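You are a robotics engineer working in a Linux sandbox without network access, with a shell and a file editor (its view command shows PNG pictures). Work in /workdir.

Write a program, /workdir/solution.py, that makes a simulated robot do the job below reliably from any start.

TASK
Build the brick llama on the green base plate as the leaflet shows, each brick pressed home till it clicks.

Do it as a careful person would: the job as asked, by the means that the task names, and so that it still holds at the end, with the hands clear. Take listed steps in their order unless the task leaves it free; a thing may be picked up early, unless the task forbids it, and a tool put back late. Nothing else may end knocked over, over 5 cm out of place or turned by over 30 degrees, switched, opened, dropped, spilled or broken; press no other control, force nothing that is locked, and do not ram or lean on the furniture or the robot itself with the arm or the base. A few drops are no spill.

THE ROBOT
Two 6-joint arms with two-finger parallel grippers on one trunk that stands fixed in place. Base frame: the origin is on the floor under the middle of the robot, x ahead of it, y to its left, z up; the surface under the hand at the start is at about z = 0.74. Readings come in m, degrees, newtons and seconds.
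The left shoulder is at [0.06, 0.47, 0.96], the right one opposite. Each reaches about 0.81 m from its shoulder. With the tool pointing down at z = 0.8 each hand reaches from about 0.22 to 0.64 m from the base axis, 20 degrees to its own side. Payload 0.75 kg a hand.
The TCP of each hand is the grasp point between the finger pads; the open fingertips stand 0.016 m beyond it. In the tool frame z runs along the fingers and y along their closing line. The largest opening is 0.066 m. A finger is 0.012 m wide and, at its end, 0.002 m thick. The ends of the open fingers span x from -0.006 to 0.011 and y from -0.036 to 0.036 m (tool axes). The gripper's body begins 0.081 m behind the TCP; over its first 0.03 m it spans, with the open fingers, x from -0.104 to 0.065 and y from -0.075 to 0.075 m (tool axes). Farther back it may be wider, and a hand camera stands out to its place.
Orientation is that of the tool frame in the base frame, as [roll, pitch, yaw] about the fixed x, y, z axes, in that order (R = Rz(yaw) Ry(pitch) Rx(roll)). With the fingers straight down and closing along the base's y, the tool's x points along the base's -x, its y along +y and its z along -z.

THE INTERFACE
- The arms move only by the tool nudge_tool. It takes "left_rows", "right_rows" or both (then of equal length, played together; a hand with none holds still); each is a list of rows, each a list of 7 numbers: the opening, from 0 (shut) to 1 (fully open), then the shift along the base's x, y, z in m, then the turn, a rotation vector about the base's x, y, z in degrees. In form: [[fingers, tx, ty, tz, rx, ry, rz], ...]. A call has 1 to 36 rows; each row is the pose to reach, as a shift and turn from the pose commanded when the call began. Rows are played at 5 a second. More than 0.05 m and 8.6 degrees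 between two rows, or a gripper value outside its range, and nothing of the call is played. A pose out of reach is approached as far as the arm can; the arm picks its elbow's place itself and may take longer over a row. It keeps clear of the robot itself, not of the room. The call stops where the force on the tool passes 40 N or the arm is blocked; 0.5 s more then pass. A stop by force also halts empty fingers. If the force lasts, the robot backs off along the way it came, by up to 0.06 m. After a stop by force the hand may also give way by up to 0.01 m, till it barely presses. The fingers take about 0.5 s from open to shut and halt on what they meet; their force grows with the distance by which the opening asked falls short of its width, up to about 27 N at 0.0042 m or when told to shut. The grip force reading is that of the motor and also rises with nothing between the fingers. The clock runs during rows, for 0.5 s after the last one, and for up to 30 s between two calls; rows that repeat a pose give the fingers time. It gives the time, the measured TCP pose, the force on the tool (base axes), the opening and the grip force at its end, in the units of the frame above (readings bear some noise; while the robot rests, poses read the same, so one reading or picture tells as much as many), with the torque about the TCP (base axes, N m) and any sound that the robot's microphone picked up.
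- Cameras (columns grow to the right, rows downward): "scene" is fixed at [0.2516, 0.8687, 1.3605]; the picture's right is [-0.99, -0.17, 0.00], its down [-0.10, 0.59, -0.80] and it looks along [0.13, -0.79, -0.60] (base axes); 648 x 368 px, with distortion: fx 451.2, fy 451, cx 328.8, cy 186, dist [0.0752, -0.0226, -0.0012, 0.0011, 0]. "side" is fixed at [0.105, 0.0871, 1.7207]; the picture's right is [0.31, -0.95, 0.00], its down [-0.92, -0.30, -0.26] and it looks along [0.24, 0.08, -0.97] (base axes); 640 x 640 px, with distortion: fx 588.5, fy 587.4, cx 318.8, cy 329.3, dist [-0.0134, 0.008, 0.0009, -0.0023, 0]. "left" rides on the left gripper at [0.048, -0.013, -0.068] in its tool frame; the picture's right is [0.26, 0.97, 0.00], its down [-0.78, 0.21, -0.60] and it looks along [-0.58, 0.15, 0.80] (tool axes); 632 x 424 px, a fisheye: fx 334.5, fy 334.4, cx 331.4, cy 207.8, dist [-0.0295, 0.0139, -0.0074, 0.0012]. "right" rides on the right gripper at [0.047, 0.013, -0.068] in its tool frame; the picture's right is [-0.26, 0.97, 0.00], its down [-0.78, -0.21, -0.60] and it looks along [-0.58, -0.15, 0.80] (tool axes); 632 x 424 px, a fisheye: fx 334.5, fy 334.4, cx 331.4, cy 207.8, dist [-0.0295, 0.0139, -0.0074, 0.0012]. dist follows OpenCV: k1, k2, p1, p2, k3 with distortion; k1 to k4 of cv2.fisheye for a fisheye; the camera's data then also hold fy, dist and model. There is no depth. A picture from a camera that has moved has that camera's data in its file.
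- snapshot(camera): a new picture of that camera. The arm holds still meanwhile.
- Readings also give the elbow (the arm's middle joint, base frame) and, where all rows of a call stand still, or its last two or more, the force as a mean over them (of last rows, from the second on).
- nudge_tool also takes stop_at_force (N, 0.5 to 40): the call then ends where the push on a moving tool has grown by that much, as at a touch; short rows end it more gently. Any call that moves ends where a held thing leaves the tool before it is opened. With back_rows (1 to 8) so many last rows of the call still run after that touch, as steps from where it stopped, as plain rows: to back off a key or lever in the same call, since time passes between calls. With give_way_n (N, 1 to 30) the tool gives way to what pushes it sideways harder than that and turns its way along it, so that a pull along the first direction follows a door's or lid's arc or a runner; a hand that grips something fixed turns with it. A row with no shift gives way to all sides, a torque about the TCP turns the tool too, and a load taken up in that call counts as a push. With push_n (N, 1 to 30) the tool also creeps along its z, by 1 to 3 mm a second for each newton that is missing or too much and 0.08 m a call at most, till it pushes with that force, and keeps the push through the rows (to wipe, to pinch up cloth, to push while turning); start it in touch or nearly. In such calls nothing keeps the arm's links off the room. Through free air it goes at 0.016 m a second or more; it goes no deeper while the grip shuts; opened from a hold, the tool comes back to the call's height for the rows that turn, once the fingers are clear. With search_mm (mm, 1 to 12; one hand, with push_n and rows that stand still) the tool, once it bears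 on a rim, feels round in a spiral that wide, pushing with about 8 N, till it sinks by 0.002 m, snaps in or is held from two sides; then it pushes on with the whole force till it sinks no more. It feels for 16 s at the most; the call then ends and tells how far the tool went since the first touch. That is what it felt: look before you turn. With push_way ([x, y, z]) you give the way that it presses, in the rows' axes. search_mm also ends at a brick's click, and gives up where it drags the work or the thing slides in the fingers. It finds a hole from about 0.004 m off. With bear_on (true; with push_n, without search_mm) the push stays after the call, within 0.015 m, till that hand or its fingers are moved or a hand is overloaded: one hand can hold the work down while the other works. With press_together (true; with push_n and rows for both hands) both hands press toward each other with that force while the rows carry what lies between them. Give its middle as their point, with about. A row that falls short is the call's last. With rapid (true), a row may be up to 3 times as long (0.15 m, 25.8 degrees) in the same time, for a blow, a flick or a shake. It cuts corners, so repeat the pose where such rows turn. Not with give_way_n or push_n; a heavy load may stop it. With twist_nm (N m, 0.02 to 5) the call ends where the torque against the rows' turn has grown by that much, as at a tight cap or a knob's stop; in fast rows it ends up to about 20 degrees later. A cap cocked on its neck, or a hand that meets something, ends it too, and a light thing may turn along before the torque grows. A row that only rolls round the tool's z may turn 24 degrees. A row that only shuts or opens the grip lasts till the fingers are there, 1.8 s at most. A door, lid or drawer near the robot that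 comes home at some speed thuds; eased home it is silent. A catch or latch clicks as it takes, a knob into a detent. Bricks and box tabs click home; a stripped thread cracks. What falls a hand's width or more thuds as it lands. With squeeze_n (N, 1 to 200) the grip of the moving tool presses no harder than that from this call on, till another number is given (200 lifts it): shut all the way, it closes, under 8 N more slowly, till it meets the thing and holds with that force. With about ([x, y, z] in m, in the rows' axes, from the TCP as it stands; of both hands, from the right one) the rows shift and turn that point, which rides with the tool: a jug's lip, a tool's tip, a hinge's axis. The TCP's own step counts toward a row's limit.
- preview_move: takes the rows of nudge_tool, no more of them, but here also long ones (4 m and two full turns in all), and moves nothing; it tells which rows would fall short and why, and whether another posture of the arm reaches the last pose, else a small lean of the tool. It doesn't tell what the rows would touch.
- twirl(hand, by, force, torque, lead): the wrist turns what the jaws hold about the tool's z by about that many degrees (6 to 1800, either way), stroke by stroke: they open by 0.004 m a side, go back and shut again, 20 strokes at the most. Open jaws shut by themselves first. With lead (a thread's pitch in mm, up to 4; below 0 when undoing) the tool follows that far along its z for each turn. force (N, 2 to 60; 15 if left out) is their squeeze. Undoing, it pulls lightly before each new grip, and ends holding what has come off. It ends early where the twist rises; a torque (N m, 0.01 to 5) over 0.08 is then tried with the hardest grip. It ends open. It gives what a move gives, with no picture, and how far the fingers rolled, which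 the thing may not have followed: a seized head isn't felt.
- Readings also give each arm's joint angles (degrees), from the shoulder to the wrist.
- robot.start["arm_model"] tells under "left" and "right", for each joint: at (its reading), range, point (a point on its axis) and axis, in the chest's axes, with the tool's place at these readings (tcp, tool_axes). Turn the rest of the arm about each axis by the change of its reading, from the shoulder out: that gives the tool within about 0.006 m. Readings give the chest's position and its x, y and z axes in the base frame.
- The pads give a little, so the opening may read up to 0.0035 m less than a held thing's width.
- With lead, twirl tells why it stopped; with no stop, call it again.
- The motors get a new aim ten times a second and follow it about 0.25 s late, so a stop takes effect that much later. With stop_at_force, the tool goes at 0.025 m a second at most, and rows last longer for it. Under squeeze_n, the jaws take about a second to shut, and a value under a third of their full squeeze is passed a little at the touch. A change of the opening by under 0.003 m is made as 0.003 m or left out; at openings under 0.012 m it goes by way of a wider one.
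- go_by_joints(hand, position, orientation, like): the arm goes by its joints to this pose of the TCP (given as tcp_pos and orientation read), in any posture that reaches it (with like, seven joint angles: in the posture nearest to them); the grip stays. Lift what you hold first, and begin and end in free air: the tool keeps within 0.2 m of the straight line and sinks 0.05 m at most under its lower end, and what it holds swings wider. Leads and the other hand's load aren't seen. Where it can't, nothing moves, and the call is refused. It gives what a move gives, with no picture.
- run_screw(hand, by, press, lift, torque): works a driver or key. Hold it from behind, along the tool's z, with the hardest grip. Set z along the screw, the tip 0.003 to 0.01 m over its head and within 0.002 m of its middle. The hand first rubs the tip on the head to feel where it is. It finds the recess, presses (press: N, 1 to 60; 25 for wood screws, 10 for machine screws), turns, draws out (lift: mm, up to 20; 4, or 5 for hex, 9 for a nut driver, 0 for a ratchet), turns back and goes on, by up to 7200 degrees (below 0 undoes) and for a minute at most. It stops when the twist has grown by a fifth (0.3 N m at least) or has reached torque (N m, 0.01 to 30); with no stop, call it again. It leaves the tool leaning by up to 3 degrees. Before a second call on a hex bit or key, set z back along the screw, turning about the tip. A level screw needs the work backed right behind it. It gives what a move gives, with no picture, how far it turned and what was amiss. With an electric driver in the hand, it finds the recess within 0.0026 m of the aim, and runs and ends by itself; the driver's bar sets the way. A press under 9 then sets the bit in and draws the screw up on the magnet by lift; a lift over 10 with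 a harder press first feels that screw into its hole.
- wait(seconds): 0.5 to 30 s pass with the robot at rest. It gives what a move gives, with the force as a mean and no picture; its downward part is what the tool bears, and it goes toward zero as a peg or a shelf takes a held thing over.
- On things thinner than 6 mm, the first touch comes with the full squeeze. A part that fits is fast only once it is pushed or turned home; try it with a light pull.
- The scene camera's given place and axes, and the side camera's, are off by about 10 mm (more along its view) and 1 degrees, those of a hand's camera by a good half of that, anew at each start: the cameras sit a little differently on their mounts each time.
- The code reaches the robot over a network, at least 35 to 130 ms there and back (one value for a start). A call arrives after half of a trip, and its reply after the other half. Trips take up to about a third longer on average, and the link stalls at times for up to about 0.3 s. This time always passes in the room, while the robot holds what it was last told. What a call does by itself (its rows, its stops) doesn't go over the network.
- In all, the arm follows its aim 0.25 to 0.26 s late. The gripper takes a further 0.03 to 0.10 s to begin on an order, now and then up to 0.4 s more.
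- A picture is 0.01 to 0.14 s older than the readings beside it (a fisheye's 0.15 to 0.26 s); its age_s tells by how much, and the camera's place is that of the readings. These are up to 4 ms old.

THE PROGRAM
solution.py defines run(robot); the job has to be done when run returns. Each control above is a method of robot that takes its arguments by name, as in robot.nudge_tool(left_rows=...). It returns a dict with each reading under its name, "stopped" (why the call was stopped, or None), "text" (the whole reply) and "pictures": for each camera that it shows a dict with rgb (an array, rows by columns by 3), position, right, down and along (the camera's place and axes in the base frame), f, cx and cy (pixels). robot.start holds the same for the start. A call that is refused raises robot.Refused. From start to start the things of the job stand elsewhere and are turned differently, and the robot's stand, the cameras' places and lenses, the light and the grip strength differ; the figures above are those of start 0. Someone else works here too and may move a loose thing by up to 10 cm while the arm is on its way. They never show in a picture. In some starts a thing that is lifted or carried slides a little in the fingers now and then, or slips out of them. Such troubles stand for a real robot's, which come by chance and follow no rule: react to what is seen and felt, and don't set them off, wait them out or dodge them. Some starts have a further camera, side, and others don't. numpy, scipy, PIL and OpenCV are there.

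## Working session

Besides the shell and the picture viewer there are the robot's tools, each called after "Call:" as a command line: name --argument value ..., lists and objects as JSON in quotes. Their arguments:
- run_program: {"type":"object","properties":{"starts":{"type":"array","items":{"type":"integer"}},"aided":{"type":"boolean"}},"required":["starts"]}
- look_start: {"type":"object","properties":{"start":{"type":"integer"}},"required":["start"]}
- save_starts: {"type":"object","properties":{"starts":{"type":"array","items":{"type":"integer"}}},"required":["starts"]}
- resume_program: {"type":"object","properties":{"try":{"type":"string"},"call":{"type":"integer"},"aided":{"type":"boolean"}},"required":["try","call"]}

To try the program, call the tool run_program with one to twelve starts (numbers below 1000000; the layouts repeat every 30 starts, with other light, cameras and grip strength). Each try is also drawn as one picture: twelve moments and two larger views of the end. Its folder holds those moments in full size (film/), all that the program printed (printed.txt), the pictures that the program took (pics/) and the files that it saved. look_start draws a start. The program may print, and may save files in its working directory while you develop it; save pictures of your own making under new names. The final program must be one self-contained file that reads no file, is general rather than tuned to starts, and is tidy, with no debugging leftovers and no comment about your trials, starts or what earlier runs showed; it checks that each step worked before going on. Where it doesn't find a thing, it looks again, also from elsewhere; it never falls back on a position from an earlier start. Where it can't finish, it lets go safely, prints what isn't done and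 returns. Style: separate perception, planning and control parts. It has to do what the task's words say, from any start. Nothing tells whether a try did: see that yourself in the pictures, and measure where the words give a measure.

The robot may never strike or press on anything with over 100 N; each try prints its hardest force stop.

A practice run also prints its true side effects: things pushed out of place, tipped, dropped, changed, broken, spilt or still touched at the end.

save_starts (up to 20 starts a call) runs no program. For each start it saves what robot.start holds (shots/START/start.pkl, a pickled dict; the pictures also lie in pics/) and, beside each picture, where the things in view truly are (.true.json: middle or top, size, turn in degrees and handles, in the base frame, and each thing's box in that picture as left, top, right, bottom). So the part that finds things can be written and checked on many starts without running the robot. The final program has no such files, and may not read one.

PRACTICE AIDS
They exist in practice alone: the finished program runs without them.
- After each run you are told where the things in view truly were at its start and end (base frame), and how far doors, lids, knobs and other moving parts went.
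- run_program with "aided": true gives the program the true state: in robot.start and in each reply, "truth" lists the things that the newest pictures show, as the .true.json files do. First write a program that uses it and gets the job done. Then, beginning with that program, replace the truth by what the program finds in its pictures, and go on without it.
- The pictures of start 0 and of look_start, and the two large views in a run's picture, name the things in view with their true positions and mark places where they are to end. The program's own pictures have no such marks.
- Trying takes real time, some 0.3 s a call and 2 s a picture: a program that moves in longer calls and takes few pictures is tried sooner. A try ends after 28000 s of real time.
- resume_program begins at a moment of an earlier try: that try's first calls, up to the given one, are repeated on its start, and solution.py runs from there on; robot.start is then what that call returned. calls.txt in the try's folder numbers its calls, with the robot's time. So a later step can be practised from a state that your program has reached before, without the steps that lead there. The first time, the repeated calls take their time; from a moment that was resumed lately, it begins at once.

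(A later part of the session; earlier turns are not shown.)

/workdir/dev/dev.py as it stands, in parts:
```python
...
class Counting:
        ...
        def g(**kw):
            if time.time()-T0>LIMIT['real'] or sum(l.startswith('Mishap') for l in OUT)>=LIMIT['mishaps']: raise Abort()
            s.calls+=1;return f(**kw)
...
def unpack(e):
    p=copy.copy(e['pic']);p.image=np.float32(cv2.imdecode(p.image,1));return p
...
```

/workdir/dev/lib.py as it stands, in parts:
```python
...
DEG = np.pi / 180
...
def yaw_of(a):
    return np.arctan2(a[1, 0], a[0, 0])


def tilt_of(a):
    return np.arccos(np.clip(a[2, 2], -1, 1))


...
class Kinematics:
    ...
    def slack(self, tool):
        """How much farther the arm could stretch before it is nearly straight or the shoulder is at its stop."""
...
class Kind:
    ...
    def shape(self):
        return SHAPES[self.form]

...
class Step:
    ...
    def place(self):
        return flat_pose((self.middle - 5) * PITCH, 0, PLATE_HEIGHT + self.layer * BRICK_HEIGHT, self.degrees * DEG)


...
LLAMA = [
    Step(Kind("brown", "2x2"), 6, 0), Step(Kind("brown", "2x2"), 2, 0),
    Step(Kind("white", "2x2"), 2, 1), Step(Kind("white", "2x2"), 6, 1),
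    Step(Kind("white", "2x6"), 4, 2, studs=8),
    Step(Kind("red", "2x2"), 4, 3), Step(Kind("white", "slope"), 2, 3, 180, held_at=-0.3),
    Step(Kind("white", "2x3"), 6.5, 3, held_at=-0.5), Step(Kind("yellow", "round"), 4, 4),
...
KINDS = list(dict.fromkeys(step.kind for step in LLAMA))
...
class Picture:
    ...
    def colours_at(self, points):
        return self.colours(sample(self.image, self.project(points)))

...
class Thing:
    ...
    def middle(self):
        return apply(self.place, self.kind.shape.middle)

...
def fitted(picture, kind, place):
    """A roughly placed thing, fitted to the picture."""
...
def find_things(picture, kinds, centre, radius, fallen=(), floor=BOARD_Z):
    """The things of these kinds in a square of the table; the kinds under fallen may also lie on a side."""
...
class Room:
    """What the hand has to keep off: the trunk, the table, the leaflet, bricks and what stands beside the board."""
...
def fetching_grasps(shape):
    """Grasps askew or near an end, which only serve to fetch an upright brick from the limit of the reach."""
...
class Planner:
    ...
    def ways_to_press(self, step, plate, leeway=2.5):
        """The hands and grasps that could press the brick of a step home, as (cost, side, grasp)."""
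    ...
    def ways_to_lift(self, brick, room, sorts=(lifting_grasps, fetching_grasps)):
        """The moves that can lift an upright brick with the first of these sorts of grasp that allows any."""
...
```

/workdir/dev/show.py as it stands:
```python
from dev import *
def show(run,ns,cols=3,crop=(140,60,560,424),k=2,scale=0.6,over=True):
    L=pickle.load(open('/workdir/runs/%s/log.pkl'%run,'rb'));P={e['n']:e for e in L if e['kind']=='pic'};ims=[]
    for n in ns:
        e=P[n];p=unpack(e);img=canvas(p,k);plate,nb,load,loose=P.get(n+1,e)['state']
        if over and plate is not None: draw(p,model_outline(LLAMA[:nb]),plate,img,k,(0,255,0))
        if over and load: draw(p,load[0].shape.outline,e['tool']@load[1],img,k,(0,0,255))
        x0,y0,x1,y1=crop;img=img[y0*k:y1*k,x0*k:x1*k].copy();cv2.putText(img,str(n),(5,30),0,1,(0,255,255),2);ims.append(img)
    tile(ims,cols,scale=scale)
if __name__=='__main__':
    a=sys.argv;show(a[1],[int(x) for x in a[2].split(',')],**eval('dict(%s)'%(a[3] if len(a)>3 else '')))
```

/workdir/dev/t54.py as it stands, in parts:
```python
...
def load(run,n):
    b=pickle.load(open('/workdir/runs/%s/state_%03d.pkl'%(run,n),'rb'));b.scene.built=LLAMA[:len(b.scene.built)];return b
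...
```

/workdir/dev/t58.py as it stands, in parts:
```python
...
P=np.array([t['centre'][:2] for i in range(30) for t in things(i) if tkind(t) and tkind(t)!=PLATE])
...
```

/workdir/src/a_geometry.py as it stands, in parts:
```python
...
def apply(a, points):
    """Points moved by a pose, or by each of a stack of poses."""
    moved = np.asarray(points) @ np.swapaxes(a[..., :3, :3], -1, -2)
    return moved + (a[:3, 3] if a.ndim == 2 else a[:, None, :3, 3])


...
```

Call:
run_program --starts '[112,115,116,118,119,114,117,113]'

```text
start 112: the program ran to its end; ended at 754 s after 366 calls; force stops 0; side effects: none; picture: runs/044_start112/film.png
truly, at the start (base frame, m): green base plate middle [0.438, 0.055, 0.751], turned -91.0 degrees; brown two-by-two brick middle [0.562, 0.193, 0.758], turned -35.0 degrees; brown two-by-two brick middle [0.344, 0.044, 0.758], turned -118.0 degrees; white two-by-two brick middle [0.274, 0.033, 0.758], turned -106.0 degrees; white two-by-two brick middle [0.328, -0.022, 0.758], turned -110.0 degrees; white two-by-six brick middle [0.503, 0.248, 0.758], turned 87.0 degrees; white two-by-two sloped brick middle [0.436, 0.263, 0.758], turned -106.0 degrees; red two-by-two brick middle [0.314, 0.11, 0.758], turned -102.0 degrees; white two-by-three brick middle [0.594, 0.042, 0.758], turned -60.0 degrees; yellow round brick middle [0.552, 0.137, 0.758], turned 74.0 degrees; pink two-by-two brick middle [0.358, 0.252, 0.758], turned 1.0 degrees; white two-by-two brick middle [0.367, 0.103, 0.758], turned 30.0 degrees; beige two-by-three brick middle [0.479, -0.135, 0.758], turned -177.0 degrees; white two-by-two sloped brick middle [0.303, 0.256, 0.758], turned 45.0 degrees; brown one-by-two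 brick middle [0.374, 0.17, 0.758], turned 158.0 degrees; tennis ball middle [0.509, 0.389, 0.778], turned 110.0 degrees
truly, at the end (base frame, m): green base plate middle [0.438, 0.055, 0.751], turned -92.0 degrees; brown two-by-two brick middle [0.436, 0.007, 0.764], turned -92.0 degrees; brown two-by-two brick middle [0.438, 0.071, 0.764], turned -92.0 degrees; white two-by-two brick middle [0.438, 0.071, 0.783], turned -92.0 degrees; white two-by-two brick middle [0.439, 0.087, 0.86], turned -92.0 degrees; white two-by-six brick middle [0.437, 0.039, 0.803], turned 88.0 degrees; white two-by-two sloped brick middle [0.437, 0.007, 0.822], turned -92.0 degrees; red two-by-two brick middle [0.437, 0.039, 0.822], turned 178.0 degrees; white two-by-three brick middle [0.439, 0.079, 0.822], turned -92.0 degrees; yellow round brick middle [0.438, 0.039, 0.841], turned 178.0 degrees; pink two-by-two brick middle [0.439, 0.087, 0.841], turned -2.0 degrees; white two-by-two brick middle [0.436, 0.007, 0.783], turned 178.0 degrees; beige two-by-three brick middle [0.439, 0.095, 0.879], turned 88.0 degrees; white two-by-two sloped brick middle [0.44, 0.103, 0.899], turned 88.0 degrees; brown one-by-two brick middle [0.439, 0.079, 0.899], turned 178.0 degrees; folded teal t-shirt middle [0.455, -0.34, 0.771], turned -89.0 degrees
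moves 17 pics 97 pops 0 looks 3 real 1052
DONE 14

start 115: the program ran to its end; ended at 711 s after 323 calls; force stops 0; side effects: none; picture: runs/044_start115/film.png
truly, at the start (base frame, m): green base plate middle [0.439, 0.016, 0.751], turned -174.0 degrees; brown two-by-two brick middle [0.588, -0.049, 0.758], turned -143.0 degrees; brown two-by-two brick middle [0.463, -0.155, 0.758], turned 12.0 degrees; white two-by-two brick middle [0.428, 0.134, 0.758], turned 86.0 degrees; white two-by-two brick middle [0.353, -0.062, 0.758], turned 178.0 degrees; white two-by-six brick middle [0.475, 0.216, 0.758], turned 46.0 degrees; white two-by-two sloped brick middle [0.32, 0.317, 0.755], turned 101.0 degrees; red two-by-two brick middle [0.61, 0.213, 0.758], turned -140.0 degrees; white two-by-three brick middle [0.594, -0.159, 0.758], turned 33.0 degrees; yellow round brick middle [0.304, 0.082, 0.758], turned -22.0 degrees; pink two-by-two brick middle [0.301, 0.149, 0.758], turned 117.0 degrees; white two-by-two brick middle [0.443, 0.303, 0.758], turned 12.0 degrees; beige two-by-three brick middle [0.318, -0.146, 0.758], turned -159.0 degrees; white two-by-two sloped brick middle [0.522, 0.112, 0.758], turned -160.0 degrees; brown one-by-two brick middle [0.327, 0.22, 0.758], turned 141.0 degrees; tennis ball middle [0.461, 0.422, 0.778], turned 112.0 degrees
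truly, at the end (base frame, m): green base plate middle [0.382, 0.04, 0.751], turned -165.0 degrees; brown two-by-two brick middle [0.429, 0.053, 0.764], turned -165.0 degrees; brown two-by-two brick middle [0.367, 0.036, 0.764], turned 105.0 degrees; white two-by-two brick middle [0.367, 0.036, 0.783], turned 15.0 degrees; white two-by-two brick middle [0.351, 0.032, 0.86], turned 105.0 degrees; white two-by-six brick middle [0.398, 0.044, 0.803], turned 15.0 degrees; white two-by-two sloped brick middle [0.428, 0.053, 0.822], turned 15.0 degrees; red two-by-two brick middle [0.398, 0.044, 0.822], turned -165.0 degrees; white two-by-three brick middle [0.359, 0.034, 0.822], turned 15.0 degrees; yellow round brick middle [0.398, 0.044, 0.841], turned -75.0 degrees; pink two-by-two brick middle [0.351, 0.032, 0.841], turned 105.0 degrees; white two-by-two brick middle [0.429, 0.053, 0.783], turned -75.0 degrees; beige two-by-three brick middle [0.343, 0.029, 0.879], turned 15.0 degrees; white two-by-two sloped brick middle [0.336, 0.027, 0.898], turned -165.0 degrees; brown one-by-two brick middle [0.359, 0.034, 0.899], turned 105.0 degrees; tennis ball middle [0.461, 0.422, 0.778], turned 112.0 degrees
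moves 16 pics 79 pops 0 looks 2 real 998
DONE 14

start 116: the program ran to its end; ended at 861 s after 384 calls; force stops 0; side effects: none; picture: runs/044_start116/film.png
truly, at the start (base frame, m): green base plate middle [0.421, 0.057, 0.751], turned 57.0 degrees; brown two-by-two brick middle [0.288, 0.123, 0.758], turned -107.0 degrees; brown two-by-two brick middle [0.3, -0.189, 0.756], turned 95.0 degrees; white two-by-two brick middle [0.438, -0.144, 0.758], turned -178.0 degrees; white two-by-two brick middle [0.538, -0.094, 0.758], turned 68.0 degrees; white two-by-six brick middle [0.583, 0.238, 0.758], turned 70.0 degrees; white two-by-two sloped brick middle [0.298, 0.305, 0.758], turned -7.0 degrees; red two-by-two brick middle [0.391, 0.322, 0.757], turned 13.0 degrees; white two-by-three brick middle [0.541, 0.08, 0.758], turned 49.0 degrees; yellow round brick middle [0.287, -0.041, 0.758], turned 64.0 degrees; pink two-by-two brick middle [0.533, 0.005, 0.758], turned -27.0 degrees; white two-by-two brick middle [0.378, 0.2, 0.758], turned -42.0 degrees; beige two-by-three brick middle [0.527, -0.145, 0.758], turned 177.0 degrees; white two-by-two sloped brick middle [0.442, 0.192, 0.758], turned -123.0 degrees; brown one-by-two brick middle [0.521, 0.174, 0.758], turned 71.0 degrees; folded teal t-shirt middle [0.455, -0.34, 0.771], turned -89.0 degrees
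truly, at the end (base frame, m): green base plate middle [0.421, 0.054, 0.751], turned 57.0 degrees; brown two-by-two brick middle [0.429, 0.067, 0.764], turned -122.0 degrees; brown two-by-two brick middle [0.395, 0.013, 0.764], turned 147.0 degrees; white two-by-two brick middle [0.429, 0.067, 0.783], turned -123.0 degrees; white two-by-two brick middle [0.437, 0.081, 0.86], turned 58.0 degrees; white two-by-six brick middle [0.412, 0.041, 0.803], turned 58.0 degrees; white two-by-two sloped brick middle [0.395, 0.014, 0.822], turned -123.0 degrees; red two-by-two brick middle [0.412, 0.041, 0.822], turned -33.0 degrees; white two-by-three brick middle [0.433, 0.074, 0.822], turned -122.0 degrees; yellow round brick middle [0.412, 0.041, 0.841], turned 57.0 degrees; pink two-by-two brick middle [0.437, 0.081, 0.841], turned 58.0 degrees; white two-by-two brick middle [0.395, 0.013, 0.783], turned -32.0 degrees; beige two-by-three brick middle [0.441, 0.088, 0.879], turned 58.0 degrees; white two-by-two sloped brick middle [0.446, 0.095, 0.899], turned 58.0 degrees; brown one-by-two brick middle [0.433, 0.075, 0.899], turned -33.0 degrees; tennis ball middle [0.437, 0.404, 0.778], turned 87.0 degrees
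moves 20 pics 95 pops 0 looks 3 real 1113
Mishap: the white 2x2 is not in the fingers.
DONE 14

start 118: the program ran to its end; ended at 750 s after 354 calls; force stops 0; side effects: none; picture: runs/044_start118/film.png
truly, at the start (base frame, m): green base plate middle [0.546, 0.197, 0.751], turned 173.0 degrees; brown two-by-two brick middle [0.421, -0.009, 0.758], turned -39.0 degrees; brown two-by-two brick middle [0.351, 0.098, 0.758], turned 154.0 degrees; white two-by-two brick middle [0.294, 0.014, 0.758], turned -175.0 degrees; white two-by-two brick middle [0.446, 0.307, 0.758], turned 24.0 degrees; white two-by-six brick middle [0.334, 0.306, 0.758], turned -80.0 degrees; white two-by-two sloped brick middle [0.52, 0.308, 0.758], turned -28.0 degrees; red two-by-two brick middle [0.577, 0.294, 0.758], turned -21.0 degrees; white two-by-three brick middle [0.496, -0.031, 0.758], turned 92.0 degrees; yellow round brick middle [0.575, -0.031, 0.758], turned -101.0 degrees; pink two-by-two brick middle [0.512, 0.092, 0.758], turned 179.0 degrees; white two-by-two brick middle [0.296, 0.16, 0.758], turned -67.0 degrees; beige two-by-three brick middle [0.424, 0.101, 0.758], turned -85.0 degrees; white two-by-two sloped brick middle [0.398, 0.25, 0.758], turned 22.0 degrees; brown one-by-two brick middle [0.579, 0.357, 0.758], turned -110.0 degrees; tennis ball middle [0.505, 0.508, 0.778], turned 125.0 degrees
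truly, at the end (base frame, m): green base plate middle [0.545, 0.196, 0.751], turned 175.0 degrees; brown two-by-two brick middle [0.593, 0.191, 0.764], turned -5.0 degrees; brown two-by-two brick middle [0.529, 0.197, 0.764], turned 175.0 degrees; white two-by-two brick middle [0.513, 0.198, 0.86], turned -95.0 degrees; white two-by-two brick middle [0.529, 0.197, 0.783], turned 85.0 degrees; white two-by-six brick middle [0.561, 0.194, 0.803], turned -5.0 degrees; white two-by-two sloped brick middle [0.497, 0.199, 0.899], turned 175.0 degrees; red two-by-two brick middle [0.561, 0.194, 0.822], turned -5.0 degrees; white two-by-three brick middle [0.521, 0.198, 0.822], turned -5.0 degrees; yellow round brick middle [0.561, 0.194, 0.841], turned -5.0 degrees; pink two-by-two brick middle [0.513, 0.199, 0.841], turned 175.0 degrees; white two-by-two brick middle [0.593, 0.191, 0.783], turned -5.0 degrees; beige two-by-three brick middle [0.505, 0.199, 0.879], turned -5.0 degrees; white two-by-two sloped brick middle [0.593, 0.191, 0.822], turned -5.0 degrees; brown one-by-two brick middle [0.52, 0.197, 0.899], turned -95.0 degrees; tennis ball middle [0.505, 0.508, 0.778], turned 125.0 degrees
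moves 17 pics 94 pops 0 looks 4 real 1054
Mishap: the yellow round is not in the fingers.
DONE 14

start 119: the program ran to its end; ended at 892 s after 396 calls; force stops 0; side effects: none; picture: runs/044_start119/film.png
truly, at the start (base frame, m): green base plate middle [0.473, 0.128, 0.751], turned 71.0 degrees; brown two-by-two brick middle [0.561, -0.131, 0.758], turned -87.0 degrees; brown two-by-two brick middle [0.275, 0.039, 0.758], turned 148.0 degrees; white two-by-two brick middle [0.584, 0.307, 0.758], turned 58.0 degrees; white two-by-two brick middle [0.587, -0.025, 0.758], turned 58.0 degrees; white two-by-six brick middle [0.334, 0.348, 0.758], turned -167.0 degrees; white two-by-two sloped brick middle [0.578, 0.101, 0.758], turned -108.0 degrees; red two-by-two brick middle [0.321, 0.185, 0.758], turned 49.0 degrees; white two-by-three brick middle [0.496, -0.128, 0.758], turned 151.0 degrees; yellow round brick middle [0.281, -0.087, 0.758], turned 18.0 degrees; pink two-by-two brick middle [0.377, 0.028, 0.758], turned -46.0 degrees; white two-by-two brick middle [0.367, 0.127, 0.758], turned 1.0 degrees; beige two-by-three brick middle [0.448, -0.069, 0.758], turned -175.0 degrees; white two-by-two sloped brick middle [0.582, 0.216, 0.758], turned -128.0 degrees; brown one-by-two brick middle [0.296, 0.242, 0.758], turned -45.0 degrees; tennis ball middle [0.499, 0.456, 0.778], turned 76.0 degrees
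truly, at the end (base frame, m): green base plate middle [0.478, 0.124, 0.751], turned 71.0 degrees; brown two-by-two brick middle [0.462, 0.078, 0.764], turned 71.0 degrees; brown two-by-two brick middle [0.483, 0.139, 0.764], turned 161.0 degrees; white two-by-two brick middle [0.483, 0.139, 0.783], turned 71.0 degrees; white two-by-two brick middle [0.488, 0.155, 0.86], turned 71.0 degrees; white two-by-six brick middle [0.473, 0.109, 0.803], turned 71.0 degrees; white two-by-two sloped brick middle [0.493, 0.17, 0.899], turned 72.0 degrees; red two-by-two brick middle [0.473, 0.109, 0.822], turned 71.0 degrees; white two-by-three brick middle [0.485, 0.147, 0.822], turned 71.0 degrees; yellow round brick middle [0.472, 0.109, 0.841], turned 71.0 degrees; pink two-by-two brick middle [0.488, 0.155, 0.841], turned -19.0 degrees; white two-by-two brick middle [0.462, 0.079, 0.783], turned 71.0 degrees; beige two-by-three brick middle [0.49, 0.162, 0.879], turned -109.0 degrees; white two-by-two sloped brick middle [0.462, 0.079, 0.822], turned -109.0 degrees; brown one-by-two brick middle [0.485, 0.147, 0.899], turned -19.0 degrees; tennis ball middle [0.499, 0.456, 0.778], turned 76.0 degrees
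moves 21 pics 101 pops 0 looks 2 real 1163
DONE 14

start 114: the program ran to its end; ended at 710 s after 286 calls; force stops 0; side effects: none; picture: runs/044_start114/film.png
truly, at the start (base frame, m): green base plate middle [0.512, 0.188, 0.751], turned -98.0 degrees; brown two-by-two brick middle [0.615, 0.289, 0.758], turned -116.0 degrees; brown two-by-two brick middle [0.5, -0.062, 0.758], turned -88.0 degrees; white two-by-two brick middle [0.65, 0.224, 0.758], turned -103.0 degrees; white two-by-two brick middle [0.329, -0.039, 0.758], turned 128.0 degrees; white two-by-six brick middle [0.637, 0.371, 0.758], turned -26.0 degrees; white two-by-two sloped brick middle [0.347, 0.12, 0.758], turned 91.0 degrees; red two-by-two brick middle [0.643, 0.164, 0.758], turned -60.0 degrees; white two-by-three brick middle [0.63, -0.005, 0.758], turned 11.0 degrees; yellow round brick middle [0.429, 0.027, 0.758], turned 1.0 degrees; pink two-by-two brick middle [0.625, 0.101, 0.758], turned 58.0 degrees; white two-by-two brick middle [0.428, 0.201, 0.758], turned -4.0 degrees; beige two-by-three brick middle [0.367, 0.238, 0.758], turned -16.0 degrees; white two-by-two sloped brick middle [0.393, 0.315, 0.758], turned 76.0 degrees; brown one-by-two brick middle [0.329, 0.359, 0.758], turned 122.0 degrees; tennis ball middle [0.564, 0.524, 0.778], turned 106.0 degrees
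truly, at the end (base frame, m): green base plate middle [0.517, 0.187, 0.751], turned -97.0 degrees; brown two-by-two brick middle [0.519, 0.203, 0.764], turned -97.0 degrees; brown two-by-two brick middle [0.511, 0.139, 0.764], turned 83.0 degrees; white two-by-two brick middle [0.65, 0.224, 0.758], turned -103.0 degrees; white two-by-two brick middle [0.519, 0.203, 0.783], turned 173.0 degrees; white two-by-six brick middle [0.515, 0.171, 0.803], turned -97.0 degrees; white two-by-two sloped brick middle [0.511, 0.139, 0.822], turned -97.0 degrees; red two-by-two brick middle [0.515, 0.171, 0.822], turned -7.0 degrees; white two-by-three brick middle [0.63, -0.005, 0.758], turned 11.0 degrees; yellow round brick middle [0.429, 0.027, 0.758], turned 1.0 degrees; pink two-by-two brick middle [0.531, 0.341, 0.758], turned 150.0 degrees; white two-by-two brick middle [0.511, 0.139, 0.783], turned -7.0 degrees; beige two-by-three brick middle [0.367, 0.238, 0.758], turned -16.0 degrees; white two-by-two sloped brick middle [0.452, 0.223, 0.758], turned -18.0 degrees; brown one-by-two brick middle [0.329, 0.359, 0.758], turned 122.0 degrees; folded teal t-shirt middle [0.505, -0.24, 0.771], turned -89.0 degrees
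moves 11 pics 81 pops 0 looks 31 real 997
    t445 travel ['heard: thud', 'stopped in row 21 (left hand): the held thing left the tool; the commanded pose is now the measur
Mishap: the left arm did not get there: stopped in row 21 (left hand): the held thing left the tool; the commanded pose is now the
The run was aborted 7

start 117: the program ran to its end; ended at 257 s after 59 calls; force stops 0; side effects: none; picture: runs/044_start117/film.png
truly, at the start (base frame, m): green base plate middle [0.473, 0.105, 0.751], turned 16.0 degrees; brown two-by-two brick middle [0.627, -0.037, 0.758], turned -121.0 degrees; brown two-by-two brick middle [0.519, -0.005, 0.758], turned -169.0 degrees; white two-by-two brick middle [0.603, -0.137, 0.758], turned 175.0 degrees; white two-by-two brick middle [0.434, -0.18, 0.758], turned 43.0 degrees; white two-by-six brick middle [0.554, 0.242, 0.758], turned 88.0 degrees; white two-by-two sloped brick middle [0.599, 0.119, 0.758], turned -136.0 degrees; red two-by-two brick middle [0.605, 0.27, 0.758], turned -180.0 degrees; white two-by-three brick middle [0.618, 0.031, 0.758], turned -18.0 degrees; yellow round brick middle [0.34, -0.196, 0.758], turned 161.0 degrees; pink two-by-two brick middle [0.653, 0.2, 0.758], turned 20.0 degrees; white two-by-two brick middle [0.418, 0.205, 0.758], turned -136.0 degrees; beige two-by-three brick middle [0.374, -0.004, 0.758], turned 114.0 degrees; white two-by-two sloped brick middle [0.423, 0.308, 0.756], turned -81.0 degrees; brown one-by-two brick middle [0.347, 0.064, 0.758], turned 113.0 degrees; tennis ball middle [0.567, 0.374, 0.778], turned 83.0 degrees
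truly, at the end (base frame, m): green base plate middle [0.473, 0.105, 0.751], turned 16.0 degrees; brown two-by-two brick middle [0.627, -0.037, 0.758], turned -121.0 degrees; brown two-by-two brick middle [0.519, -0.005, 0.758], turned -169.0 degrees; white two-by-two brick middle [0.603, -0.137, 0.758], turned 175.0 degrees; white two-by-two brick middle [0.434, -0.18, 0.758], turned 43.0 degrees; white two-by-six brick middle [0.554, 0.242, 0.758], turned 88.0 degrees; white two-by-two sloped brick middle [0.599, 0.119, 0.758], turned -136.0 degrees; red two-by-two brick middle [0.605, 0.27, 0.758], turned -180.0 degrees; white two-by-three brick middle [0.618, 0.031, 0.758], turned -18.0 degrees; yellow round brick middle [0.34, -0.196, 0.758], turned 161.0 degrees; pink two-by-two brick middle [0.653, 0.2, 0.758], turned 20.0 degrees; white two-by-two brick middle [0.418, 0.205, 0.758], turned -136.0 degrees; beige two-by-three brick middle [0.374, -0.004, 0.758], turned 114.0 degrees; white two-by-two sloped brick middle [0.423, 0.308, 0.756], turned -81.0 degrees; brown one-by-two brick middle [0.347, 0.064, 0.758], turned 113.0 degrees; blue play board middle [0.615, 0.05, 0.743], turned -90.0 degrees
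truly, parts that move: linen box right latch turns from 0 (shut) to 120 (open) degrees: 118 at the start, 118 to 118 on the way, 118 at the end
moves 4 pics 12 pops 0 looks 8 real 558
The run was aborted 0

start 113: the program ran to its end; ended at 985 s after 427 calls; force stops 0; side effects: none; picture: runs/044_start113/film.png
truly, at the start (base frame, m): green base plate middle [0.599, -0.075, 0.751], turned 105.0 degrees; brown two-by-two brick middle [0.461, 0.021, 0.758], turned -3.0 degrees; brown two-by-two brick middle [0.301, -0.025, 0.758], turned -17.0 degrees; white two-by-two brick middle [0.559, -0.194, 0.758], turned -92.0 degrees; white two-by-two brick middle [0.316, -0.203, 0.758], turned -121.0 degrees; white two-by-six brick middle [0.558, 0.148, 0.758], turned -108.0 degrees; white two-by-two sloped brick middle [0.348, 0.113, 0.758], turned -30.0 degrees; red two-by-two brick middle [0.599, 0.24, 0.758], turned 95.0 degrees; white two-by-three brick middle [0.444, -0.082, 0.758], turned -9.0 degrees; yellow round brick middle [0.359, -0.064, 0.758], turned -140.0 degrees; pink two-by-two brick middle [0.291, 0.052, 0.758], turned -125.0 degrees; white two-by-two brick middle [0.496, 0.088, 0.758], turned 176.0 degrees; beige two-by-three brick middle [0.454, -0.229, 0.758], turned -112.0 degrees; white two-by-two sloped brick middle [0.359, 0.046, 0.758], turned -56.0 degrees; brown one-by-two brick middle [0.442, 0.15, 0.758], turned 144.0 degrees; folded teal t-shirt middle [0.455, -0.39, 0.771], turned -89.0 degrees
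truly, at the end (base frame, m): green base plate middle [0.418, -0.138, 0.751], turned -15.0 degrees; brown two-by-two brick middle [0.464, -0.151, 0.764], turned 75.0 degrees; brown two-by-two brick middle [0.402, -0.134, 0.764], turned 75.0 degrees; white two-by-two brick middle [0.402, -0.134, 0.783], turned -15.0 degrees; white two-by-two brick middle [0.464, -0.151, 0.783], turned -105.0 degrees; white two-by-six brick middle [0.433, -0.143, 0.803], turned 165.0 degrees; white two-by-two sloped brick middle [0.371, -0.126, 0.899], turned 165.0 degrees; red two-by-two brick middle [0.433, -0.143, 0.822], turned -15.0 degrees; white two-by-three brick middle [0.394, -0.132, 0.822], turned -15.0 degrees; yellow round brick middle [0.433, -0.143, 0.841], turned 165.0 degrees; pink two-by-two brick middle [0.387, -0.13, 0.841], turned -105.0 degrees; white two-by-two brick middle [0.386, -0.13, 0.86], turned 165.0 degrees; beige two-by-three brick middle [0.379, -0.128, 0.879], turned -15.0 degrees; white two-by-two sloped brick middle [0.464, -0.151, 0.822], turned -15.0 degrees; brown one-by-two brick middle [0.394, -0.133, 0.899], turned -105.0 degrees; folded teal t-shirt middle [0.455, -0.39, 0.771], turned -89.0 degrees
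truly, parts that move: linen box right latch turns from 0 (shut) to 120 (open) degrees: 118 at the start, 118 to 118 on the way, 118 at the end
moves 24 pics 103 pops 0 looks 3 real 1211
Mishap: the white 2x6 is not in the fingers.
DONE 14
```

```bash
cd /workdir && python3 dev/stat.py 044; echo; cut -c1-190 runs/044_start117/notes.txt; echo; grep -A14 -B8 "left the tool" runs/044_start114/notes.txt | cut -c1-190 | head -40; grep -v "look #" runs/044_start114/notes.txt | tail -6 | cut -c1-190;  for s in 113 116 118; do grep -B3 -A4 "not in the f" runs/044_start$s/notes.txt | cut -c1-170; echo; done
```

```text
044_start112 F24 3:8/5 13:1/3 1.11 leaflet 0.656 missing [] n 1
     4 sweep c153 missing ['yellow round'] True
044_start113 F26 1:3/2 4:-1/0 1.06 leaflet 0.680 missing [] n 1
     stage Mishap: the white 2x6 is not in the fingers.
     stage sweep c152 missing ['white 2x6'] True
     stage held #35 q0.27 moved 0.2 0.1 -0.3 -0.0 -0.9 -1.6
044_start114 F25 1:1/3 6:-1/0 6:2/3 1.00 leaflet 0.716 missing [] n 1
     6 t445 travel ['heard: thud', 'stopped in row 21 (left hand): the held thing left the tool; the commanded pose i
     6 Mishap: the left arm did not get there: stopped in row 21 (left hand): the held thing left the tool; the comma
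     6 sweep c193 missing ['white slope'] True
     6 sweep c221 missing [] True
     6 sweep c242 missing [] True
     6 sweep c264 missing [] True
     6 sweep c286 missing [] True
     6 The run was aborted 7
044_start115 F23  1.19 leaflet 0.680 missing [] n 1
044_start116 F22 1:3/2 10:-1/0 13:4/2 1.43 leaflet 0.664 missing [] n 1
     10 Mishap: the white 2x2 is not in the fingers.
     10 sweep c277 missing ['white 2x2'] True
044_start117 F0  1.51 leaflet 0.712 missing ['whit
     None sweep c32 missing ['white 2x2'] True
     stage sweep c47 missing ['brown 2x2'] True
     stage sweep c51 missing ['brown 2x2'] True
     stage sweep c55 missing ['brown 2x2'] True
     stage sweep c59 missing ['brown 2x2'] True
     stage The run was aborted 0
044_start118 F20 6:7/3 10:4/1 1.03 leaflet 0.652 missing [] n 1
     stage Mishap: the yellow round is not in the fingers.
     stage sweep c39 missing ['yellow round'] True
     11 held #79 q0.73 moved -1.7 0.2 -5.7 0.1 7.6 0.1
     13 held #89 q0.67 moved -0.9 -0.1 -6.9 0.3 2.0 0.1
044_start119 F24 3:-1/0 11:8/2 1.12 leaflet 0.672 missing [] n 1

cal [ 1.93  0.17  0.07 -3.32 -2.09  3.46]   0.57   0.55   0.53  -0.22   0.08   0.03
cal [ 0.37 -0.33  0.6   0.98  1.28  0.04]   0.24   0.79   1.29  -0.27  -0.02  -0.05
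misfit 1.51 leaflet 0.712 missing ['white 2x2'] n 14 plate (array([469.98, 110.94, 746.04]), np.float64(16.892624854342216))
sweep c32 missing ['white 2x2'] True
  look #1 [ 320. -150.] missing ['white 2x2'] True
  look #2 [320.  20.] missing ['white 2x2'] True
  look #3 [320. 190.] missing ['white 2x2'] True
  look #4 [320. 360.] missing ['white 2x2'] True
  look #5 [ 490. -150.] missing ['white 2x2'] True
c45 t179 r445 right brown 2x2 stage lean 44 skew 15 [627. -28.] -> [440.  15.] head 30
sweep c47 missing ['brown 2x2'] True
  look #7 [627. -28.] missing ['brown 2x2'] True
c49 t201 r474 right brown 2x2 stage lean 44 skew 15 [627. -30.] -> [440.  15.] head 30
sweep c51 missing ['brown 2x2'] True
  look #9 [627. -30.] missing ['brown 2x2'] True
c53 t221 r505 right brown 2x2 stage lean 44 skew 15 [627. -30.] -> [440.  15.] head 30
sweep c55 missing ['brown 2x2'] True
  look #11 [627. -30.] missing ['brown 2x2'] True
c57 t247 r540 right brown 2x2 stage lean 44 skew 15 [628. -30.] -> [440.  15.] head 30
sweep c59 missing ['brown 2x2'] True
The run was aborted 0

c166 t391 r644 left red 2x2 step 5 lean 0 skew 0 [350.  45.] -> [511. 178.] head -7
  #38 -0.1 0.2 9.1 0.2 -0.4 -0.1 q73 pl 
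  #39 -0.7 -1.1 4.3 -0.3 -0.1 0.2 q73 pl 
  #40 -0.3 -0.0 3.6 -0.3 -0.1 -0.1 q74 pl 
    t421 press ['heard: click']
    press 18 [-2.   0.5 13.3] gap 0.0306
  #41 -0.2 -0.1 0.2 -0.4 -0.2 -0.0 q72 pl 
c186 t427 r686 left white slope step 6 lean 0 skew 0 [392. 319.] -> [508. 145.] head -97
    t445 travel ['heard: thud', 'stopped in row 21 (left hand): the held thing left the tool; the commanded pose is now the measured one']
Mishap: the left arm did not get there: stopped in row 21 (left hand): the held thing left the tool; the commanded pose is now the measured one.
sweep c193 missing ['white slope'] True
  look #43 [454. 218.] missing ['white slope'] True
c195 t450 r715 left white slope step 6 lean 0 skew 0 [347. 124.] -> [508. 145.] head 83
  #46 2.8 1.5 10.5 -0.2 1.0 0.0 q57 pl 
  #47 0.7 0.7 4.0 0.2 0.1 0.2 q56 pl 
    press 18 [-5.9  4.5 15. ] gap 0.0306
  #48 0.7 0.6 4.0 0.4 0.0 0.2 q55 pl 
  #49 -0.1 0.2 3.8 -0.3 0.2 0.0 q64 pl 
    press 18 [ 4.5 -2.5 16.4] gap 0.0306
  #50 0.0 0.1 0.1 -0.3 -0.8 0.0 q55 pl 
    t500 press ['heard: click']
    press 23 [-6.8  6.  18.6] gap 0.0306
  #51 0.0 0.1 -0.1 -0.2 -1.1 0.1 q55 pl 
sweep c221 missing [] True
  #51 0.0 0.1 -0.1 -0.2 -1.1 0.1 q55 pl 
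sweep c221 missing [] True
sweep c242 missing [] True
sweep c264 missing [] True
sweep c286 missing [] True
The run was aborted 7
    press 18 [-1.9  0.6 14.3] gap 0.0306
  #31 0.1 0.3 0.4 -0.0 -0.1 -0.2 q71 pl 
c143 t351 r586 left white 2x6 stage lean -16 skew 0 [558. 149.] -> [440.  15.] head 90
Mishap: the white 2x6 is not in the fingers.
sweep c152 missing ['white 2x6'] True
  look #33 [560. 156.] missing ['white 2x6'] True
c154 t381 r622 left white 2x6 stage lean 30 skew 42 [638. 148.] -> [440.  15.] head -90
    gap after skew 31.5

  #61 0.1 -0.1 0.1 -0.3 -0.3 -0.0 q65 pl 
c259 t588 r855 right white 2x2 stage lean 16 skew 0 [536. -86.] -> [305. -30.] head 30
c270 t617 r882 left white 2x2 step 10 lean 0 skew 0 [305. -30.] -> [435.  89.] head -31
Mishap: the white 2x2 is not in the fingers.
sweep c277 missing ['white 2x2'] True
  look #65 [308. -35.] missing ['white 2x2'] True
c279 t642 r904 left white 2x2 step 10 lean 16 skew 0 [344. -97.] -> [435.  89.] head -31
  #68 -0.4 0.8 7.3 -0.0 -0.2 0.2 q65 pl 

cal [-0.51  0.26  0.13  1.72  0.09  0.16]   0.06   0.72   0.18  -0.30  -0.18  -0.15
misfit 1.03 leaflet 0.652 missing [] n 14 plate (array([544.86, 198.16, 745.51]), np.float64(172.86556581136645))
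c32 t91 r328 right yellow round stage lean 35 skew 0 [574. -30.] -> [350. -45.] head -15
Mishap: the yellow round is not in the fingers.
sweep c39 missing ['yellow round'] True
  look #2 [570. -32.] missing ['yellow round'] True
  look #3 [570. -32.] missing ['yellow round'] True
c43 t152 r394 left brown 2x2 step 0 lean 0 skew 0 [349. 100.] -> [529. 200.] head -7
```

View /workdir/runs/044_start114/film.png

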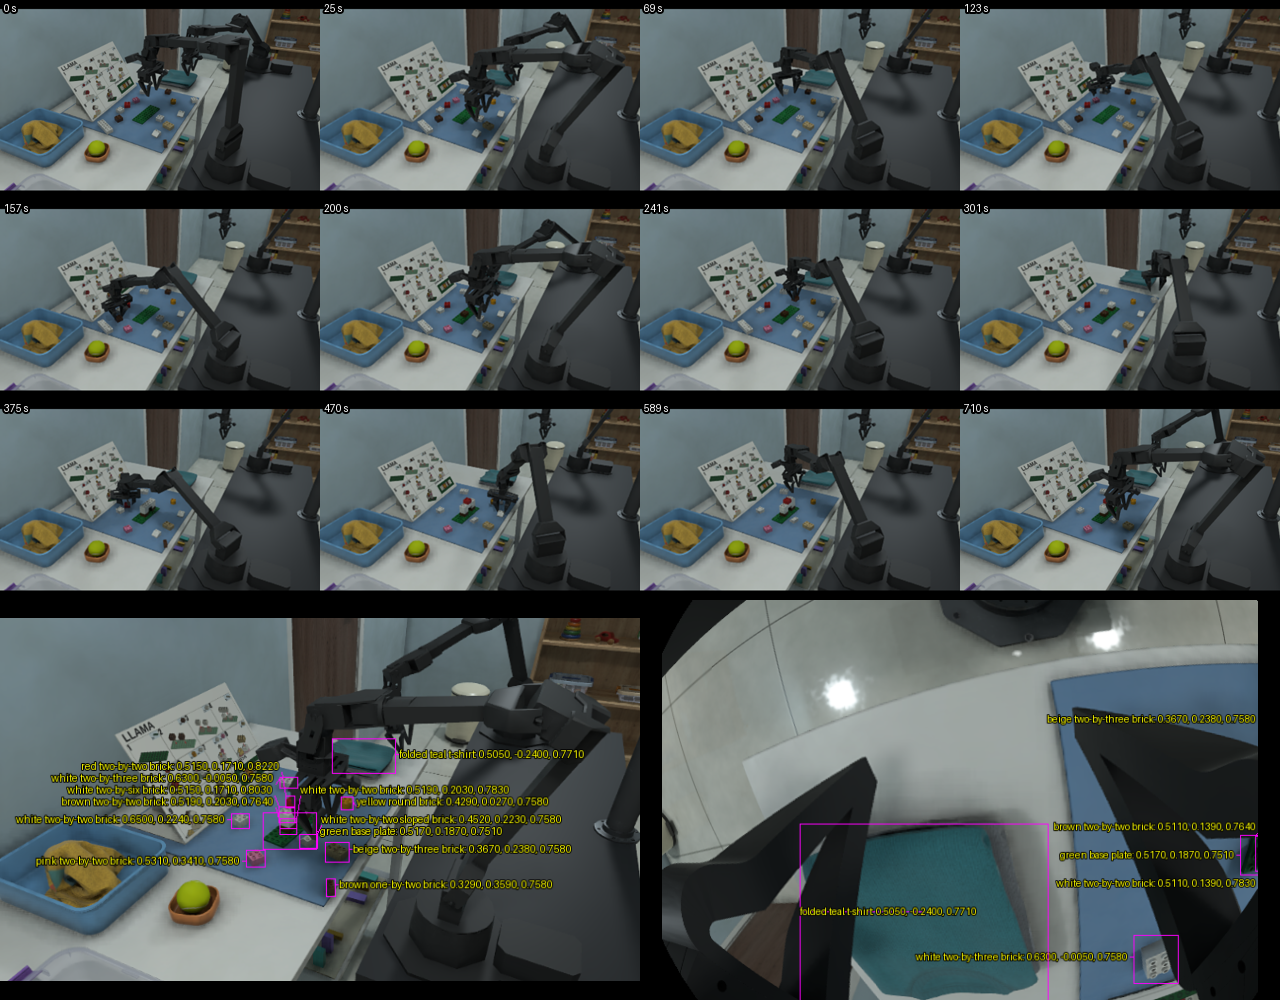

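```bash
cd /workdir && cat > dev/t64.py <<'E'
from dev import *
import glob
for f in ['state_032','state_186','state_221','state_242','state_264','state_286']:
    b=pickle.load(open('runs/044_start114/%s.pkl'%f,'rb'));sc=b.scene;sc.built=LLAMA[:len(sc.built)];p=b.planner
    t=[t for t in sc.loose if t.kind==LLAMA[7].kind][0]
    print(f,(t.middle*1e3).round(),round(yaw_of(t.place)/DEG),'tilt %.0f'%(tilt_of(t.place)/DEG),'q%.2f e%.0f v%.2f'%(t.quality,t.evidence,t.view),'lifts',[(m.side,round(m.grasp.lean/DEG),round(m.grasp.skew/DEG),round(p.arms[m.side].slack(m.approach)*1e3,1)) for m in islice(p.ways_to_lift(t,Room(sc,[t])),5)],'presses',len(p.ways_to_press(LLAMA[7],sc.plate)))
    print('   best slack',sorted([(round(float(p.arms[s].slack(t.place@g.approach))*1e3,1),s,round(g.lean/DEG),round(g.skew/DEG)) for s in p.arms for g in fetching_grasps(t.kind.shape)])[-4:])
E
python3 dev/t64.py; python3 dev/show.py 044_start117 6,7,8 "cols=3,crop=(0,0,632,424),scale=.4,over=False"
```

```text
state_032 [630.  -0. 756.] 11 tilt 0 q0.77 e94 v0.53 lifts [] presses 10
   best slack [(-3.1, 'right', 48, 15), (-2.1, 'right', 48, 30), (1.0, 'right', 52, 15), (2.4, 'right', 52, 30)]
state_186 [630.  -0. 756.] 11 tilt 0 q0.77 e94 v0.53 lifts [] presses 10
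   best slack [(-3.1, 'right', 48, 15), (-2.1, 'right', 48, 30), (1.0, 'right', 52, 15), (2.4, 'right', 52, 30)]
state_221 [630.  -0. 756.] 11 tilt 0 q0.77 e94 v0.53 lifts [] presses 10
   best slack [(-3.1, 'right', 48, 15), (-2.1, 'right', 48, 30), (1.0, 'right', 52, 15), (2.4, 'right', 52, 30)]
state_242 [632.  -0. 756.] 11 tilt 1 q0.75 e102 v0.54 lifts [] presses 10
   best slack [(-3.4, 'left', 52, 42), (-3.1, 'right', 48, 30), (-0.3, 'right', 52, 15), (1.5, 'right', 52, 30)]
state_264 [632.  -0. 756.] 11 tilt 1 q0.75 e102 v0.54 lifts [] presses 10
   best slack [(-3.4, 'left', 52, 42), (-3.1, 'right', 48, 30), (-0.3, 'right', 52, 15), (1.5, 'right', 52, 30)]
state_286 [632.  -0. 756.] 11 tilt 1 q0.75 e102 v0.54 lifts [] presses 10
   best slack [(-3.4, 'left', 52, 42), (-3.1, 'right', 48, 30), (-0.3, 'right', 52, 15), (1.5, 'right', 52, 30)]
```

View /workdir/v/a.png

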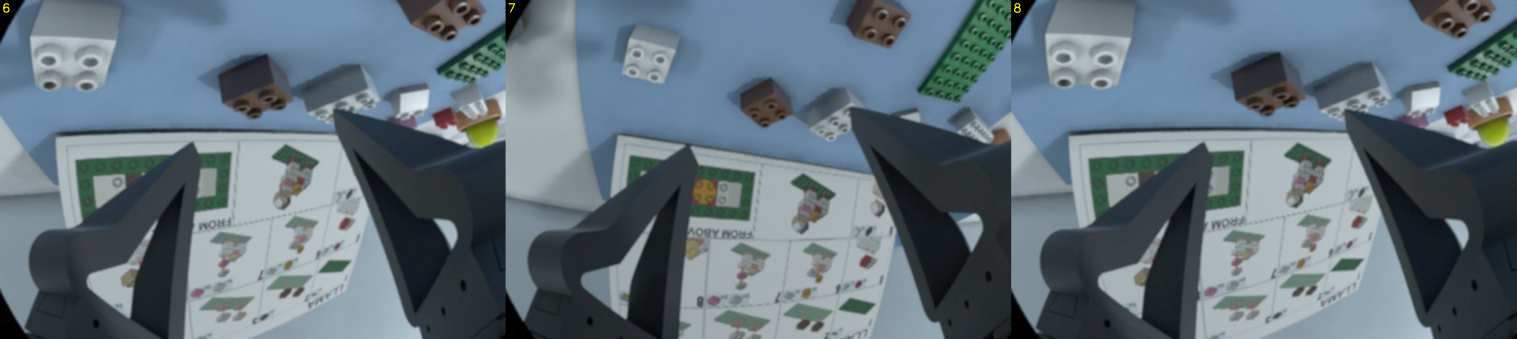

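```bash
cd /workdir && sed -n 95,209p src/a_geometry.py; cat dev/t58.py; cat > dev/t65.py <<'E'
from dev import *
L=pickle.load(open('runs/044_start117/log.pkl','rb'));P={e['n']:e for e in L if e['kind']=='pic'}
k=Kind('brown','2x2')
b=pickle.load(open('runs/044_start117/state_049.pkl','rb'));t=min([t for t in b.scene.loose if t.kind==k],key=lambda t:-t.middle[0])
def s(t): return '%s %s tilt %.0f yaw %.0f q%.2f e%.0f v%.2f'%(t.kind,(t.middle*1e3).round(),tilt_of(t.place)/DEG,yaw_of(t.place)/DEG,t.quality,t.evidence,t.view)
print(s(t))
for n in (6,7,8):
    p=unpack(P[n]);print(n,'eye',p.eye[:3,3]);f=fitted(p,k,t.place);print('  refit',s(f),Counter(p.colours_at(apply(f.place,k.shape.filling))))
    for x in find_things(p,KINDS,t.middle,0.075): print('  found',s(x))
E
python3 dev/t65.py
```

```text
def yaw_of(a):
    return np.arctan2(a[1, 0], a[0, 0])


def tilt_of(a):
    return np.arccos(np.clip(a[2, 2], -1, 1))


def wrap(angle):
    return (angle + np.pi) % (2 * np.pi) - np.pi


def norm(vectors):
    return np.linalg.norm(vectors, axis=-1)


def unit(vectors):
    return vectors / (norm(vectors)[..., None] + 1e-12)


def grid(*axes):
    return np.stack(np.meshgrid(*axes, indexing="ij"), -1).reshape(-1, len(axes))


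def hull_planes(corners):
    """The faces of a convex solid as rows (normal, offset), negative inside."""
    return np.unique(ConvexHull(corners).equations.round(7), axis=0)


def outside(points, planes):
    """About how far points lie outside a convex solid; negative inside."""
    return (points @ planes[:, :3].T + planes[:, 3]).max(-1)


def tool_axes(heading, lean):
    """The tool with its fingers down, leaning their tips toward the heading."""
    return rot((0, 0, heading)) @ rot((0, -lean, 0)) @ np.diag([-1.0, 1.0, -1.0])


class Kinematics:
    """An arm as waist, shoulder, elbow and a roll-pitch-roll wrist."""

    FLANGE = np.array([[0.0, 0.0, 1.0], [0.0, 1.0, 0.0], [-1.0, 0.0, 0.0]])

    def __init__(self, start, side):
        model = start["arm_model"][side]
        chest = pose(start["chest position"], np.array(start["chest axes"]).T)
        real = [i for i, (low, high) in enumerate(model["range"]) if high > low]
        points = apply(chest, model["point"])[real]
        tool = chest @ pose(model["tcp"], rotvec(np.array(model["tool_axes"]).T))
        self.shoulder = points[1]
        self.upper = norm(points[2] - points[1])
        self.fore = norm(points[4] - points[2])
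        self.hand = norm(tool[:3, 3] - points[4])
        angles = self.angles(tool)
        axes = (np.array(model["axis"]) @ chest[:3, :3].T)[real]
        signs = np.sign((self.jacobian(angles)[3:].T * axes).sum(1))
        room = (np.array(model["range"]) - np.array(model["at"])[:, None])[real] * DEG
        self.limits = np.sort(angles[:, None] + signs[:, None] * room, axis=1)

    def wrist(self, tool):
        return tool[..., :3, 3] - self.hand * tool[..., :3, 2]

    def elbow(self, angles):
        return self.shoulder + self.upper * (rot((0, 0, angles[0])) @ rot((0, angles[1], 0)))[:, 0]

    def slack(self, tool):
        """How much farther the arm could stretch before it is nearly straight or the shoulder is at its stop."""
        to = self.wrist(tool) - self.shoulder
        out, up = norm(to[..., :2]), to[..., 2]
        lowest = 2.2 * DEG - self.limits[1, 1]
        at_stop = self.fore - np.hypot(out - self.upper * np.cos(lowest), up - self.upper * np.sin(lowest))
        straight = self.upper + self.fore - 8 * MM - norm(to)
        return np.minimum(straight, np.where((up < out * np.tan(lowest)) & (out > self.upper), at_stop, np.inf))

    def angles(self, tool):
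        to = self.wrist(tool) - self.shoulder
        a, b = self.upper, self.fore
        bend = np.arccos(np.clip((to @ to - a * a - b * b) / (2 * a * b), -1, 1))
        waist = np.arctan2(to[1], to[0])
        lift = -np.arctan2(to[2], np.hypot(to[0], to[1])) - np.arctan2(b * np.sin(bend), a + b * np.cos(bend))
        w = (rot((0, 0, waist)) @ rot((0, lift + bend, 0))).T @ tool[:3, :3] @ self.FLANGE.T
        return np.array([waist, lift, bend, np.arctan2(w[1, 0], -w[2, 0]),
                         np.arccos(np.clip(w[0, 0], -1, 1)), np.arctan2(w[0, 1], w[0, 2])])

    def tool(self, angles):
        upper = rot((0, 0, angles[0])) @ rot((0, angles[1], 0))
        fore = upper @ rot((0, angles[2], 0))
        hand = fore @ rot((angles[3], 0, 0)) @ rot((0, angles[4], 0)) @ rot((angles[5], 0, 0))
        place = self.shoulder + self.upper * upper[:, 0] + self.fore * fore[:, 0] + self.hand * hand[:, 0]
        return pose(place, hand @ self.FLANGE)

    def jacobian(self, angles):
        here = self.tool(angles)
        columns = [self.tool(angles + 1e-5 * step) for step in np.eye(6)]
        return np.array([np.r_[(c - here)[:3, 3], rotvec(c[:3, :3] @ here[:3, :3].T)] for c in columns]).T / 1e-5

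    def line(self, start, goal, stride=0.03):
        """Joint angles along a straight line between two tool poses."""
        count = strides(start, goal, stride)
        return np.array([self.angles(between(start, goal, (k + 1) / count)) for k in range(count)])

    def arc(self, start, goal, stride=0.035):
        """Joint angles in even steps from one set to another."""
        stations = [self.tool(angles) for angles in np.linspace(start, goal, 7)]
        count = sum(strides(a, b, stride / 6, 1.2 * DEG) for a, b in zip(stations, stations[1:])) // 6
        return np.linspace(start, goal, max(count, int(abs(goal - start).max() / (10 * DEG)) + 1) + 1)[1:]

    def reaches(self, tool, slack):
        if self.slack(tool) < slack:
            return False
        angles = self.angles(tool)
        margin = np.minimum(angles - self.limits[:, 0], self.limits[:, 1] - angles)
        return margin[1] > 2 * DEG and margin[[0, 2, 3, 4, 5]].min() > 8 * DEG and angles[4] > 9 * DEG
from sim import *
sc=truth_scene(0);K={s:Kinematics(start(0),s) for s in('left','right')};pl=Planner(sc,K);sc.loose=[];sc.plate=None;sc.heights[:]=BOARD_Z;sc.leaflet_x=0.9;room=Room(sc)
print('layout bricks, farthest per y band:')
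P=np.array([t['centre'][:2] for i in range(30) for t in things(i) if tkind(t) and tkind(t)!=PLATE])
for y in (-.15,-.1,-.05,0,.05,.1,.15,.2): print(y,np.sort(P[abs(P[:,1]-y)<0.025][:,0])[-4:].round(3),end='; ')
print()
for kind in [k for k in KINDS if k.colour in('white','yellow') or k.form=='1x2']:
    o=[]
    for y in (0,0.05,0.1,0.15):
        xs=[]
        for yaw in np.arange(0,360/kind.shape.turns,15):
            lo,hi=0.45,0.75
            for _ in range(7):
                x=(lo+hi)/2
                if pl.can_take(Thing(kind,flat_pose(x,y,BOARD_Z,yaw*DEG)),room): lo=x
                else: hi=x
            xs.append(lo)
        o.append('y%.2f %.0f-%.0f'%(y,min(xs)*1e3,max(xs)*1e3))
    print(kind,o,flush=True)
brown 2x2 [627. -30. 754.] tilt 1 yaw 59 q0.62 e56 v0.60
6 eye [ 0.52 -0.12  0.83]
  refit brown 2x2 [627. -31. 755.] tilt 1 yaw 59 q0.48 e-0 v0.61 Counter({np.str_('brown'): 43, np.str_('black'): 26, np.str_('white'): 6})
  found white 2x3 [620.  43. 751.] tilt 4 yaw 163 q0.43 e19 v0.35
7 eye [ 0.49 -0.12  0.91]
  refit brown 2x2 [628. -30. 754.] tilt 1 yaw 59 q0.62 e55 v0.60 Counter({np.str_('brown'): 71, np.str_('white'): 4})
  found brown 2x2 [627. -30. 754.] tilt 1 yaw 60 q0.62 e55 v0.60
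  found white 2x3 [616.  37. 756.] tilt 1 yaw 163 q0.53 e37 v0.27
8 eye [ 0.52 -0.12  0.83]
  refit brown 2x2 [628. -31. 755.] tilt 0 yaw 59 q0.49 e0 v0.61 Counter({np.str_('brown'): 42, np.str_('black'): 27, np.str_('white'): 6})
  found white 2x3 [617.  35. 756.] tilt 1 yaw 163 q0.57 e45 v0.34
```

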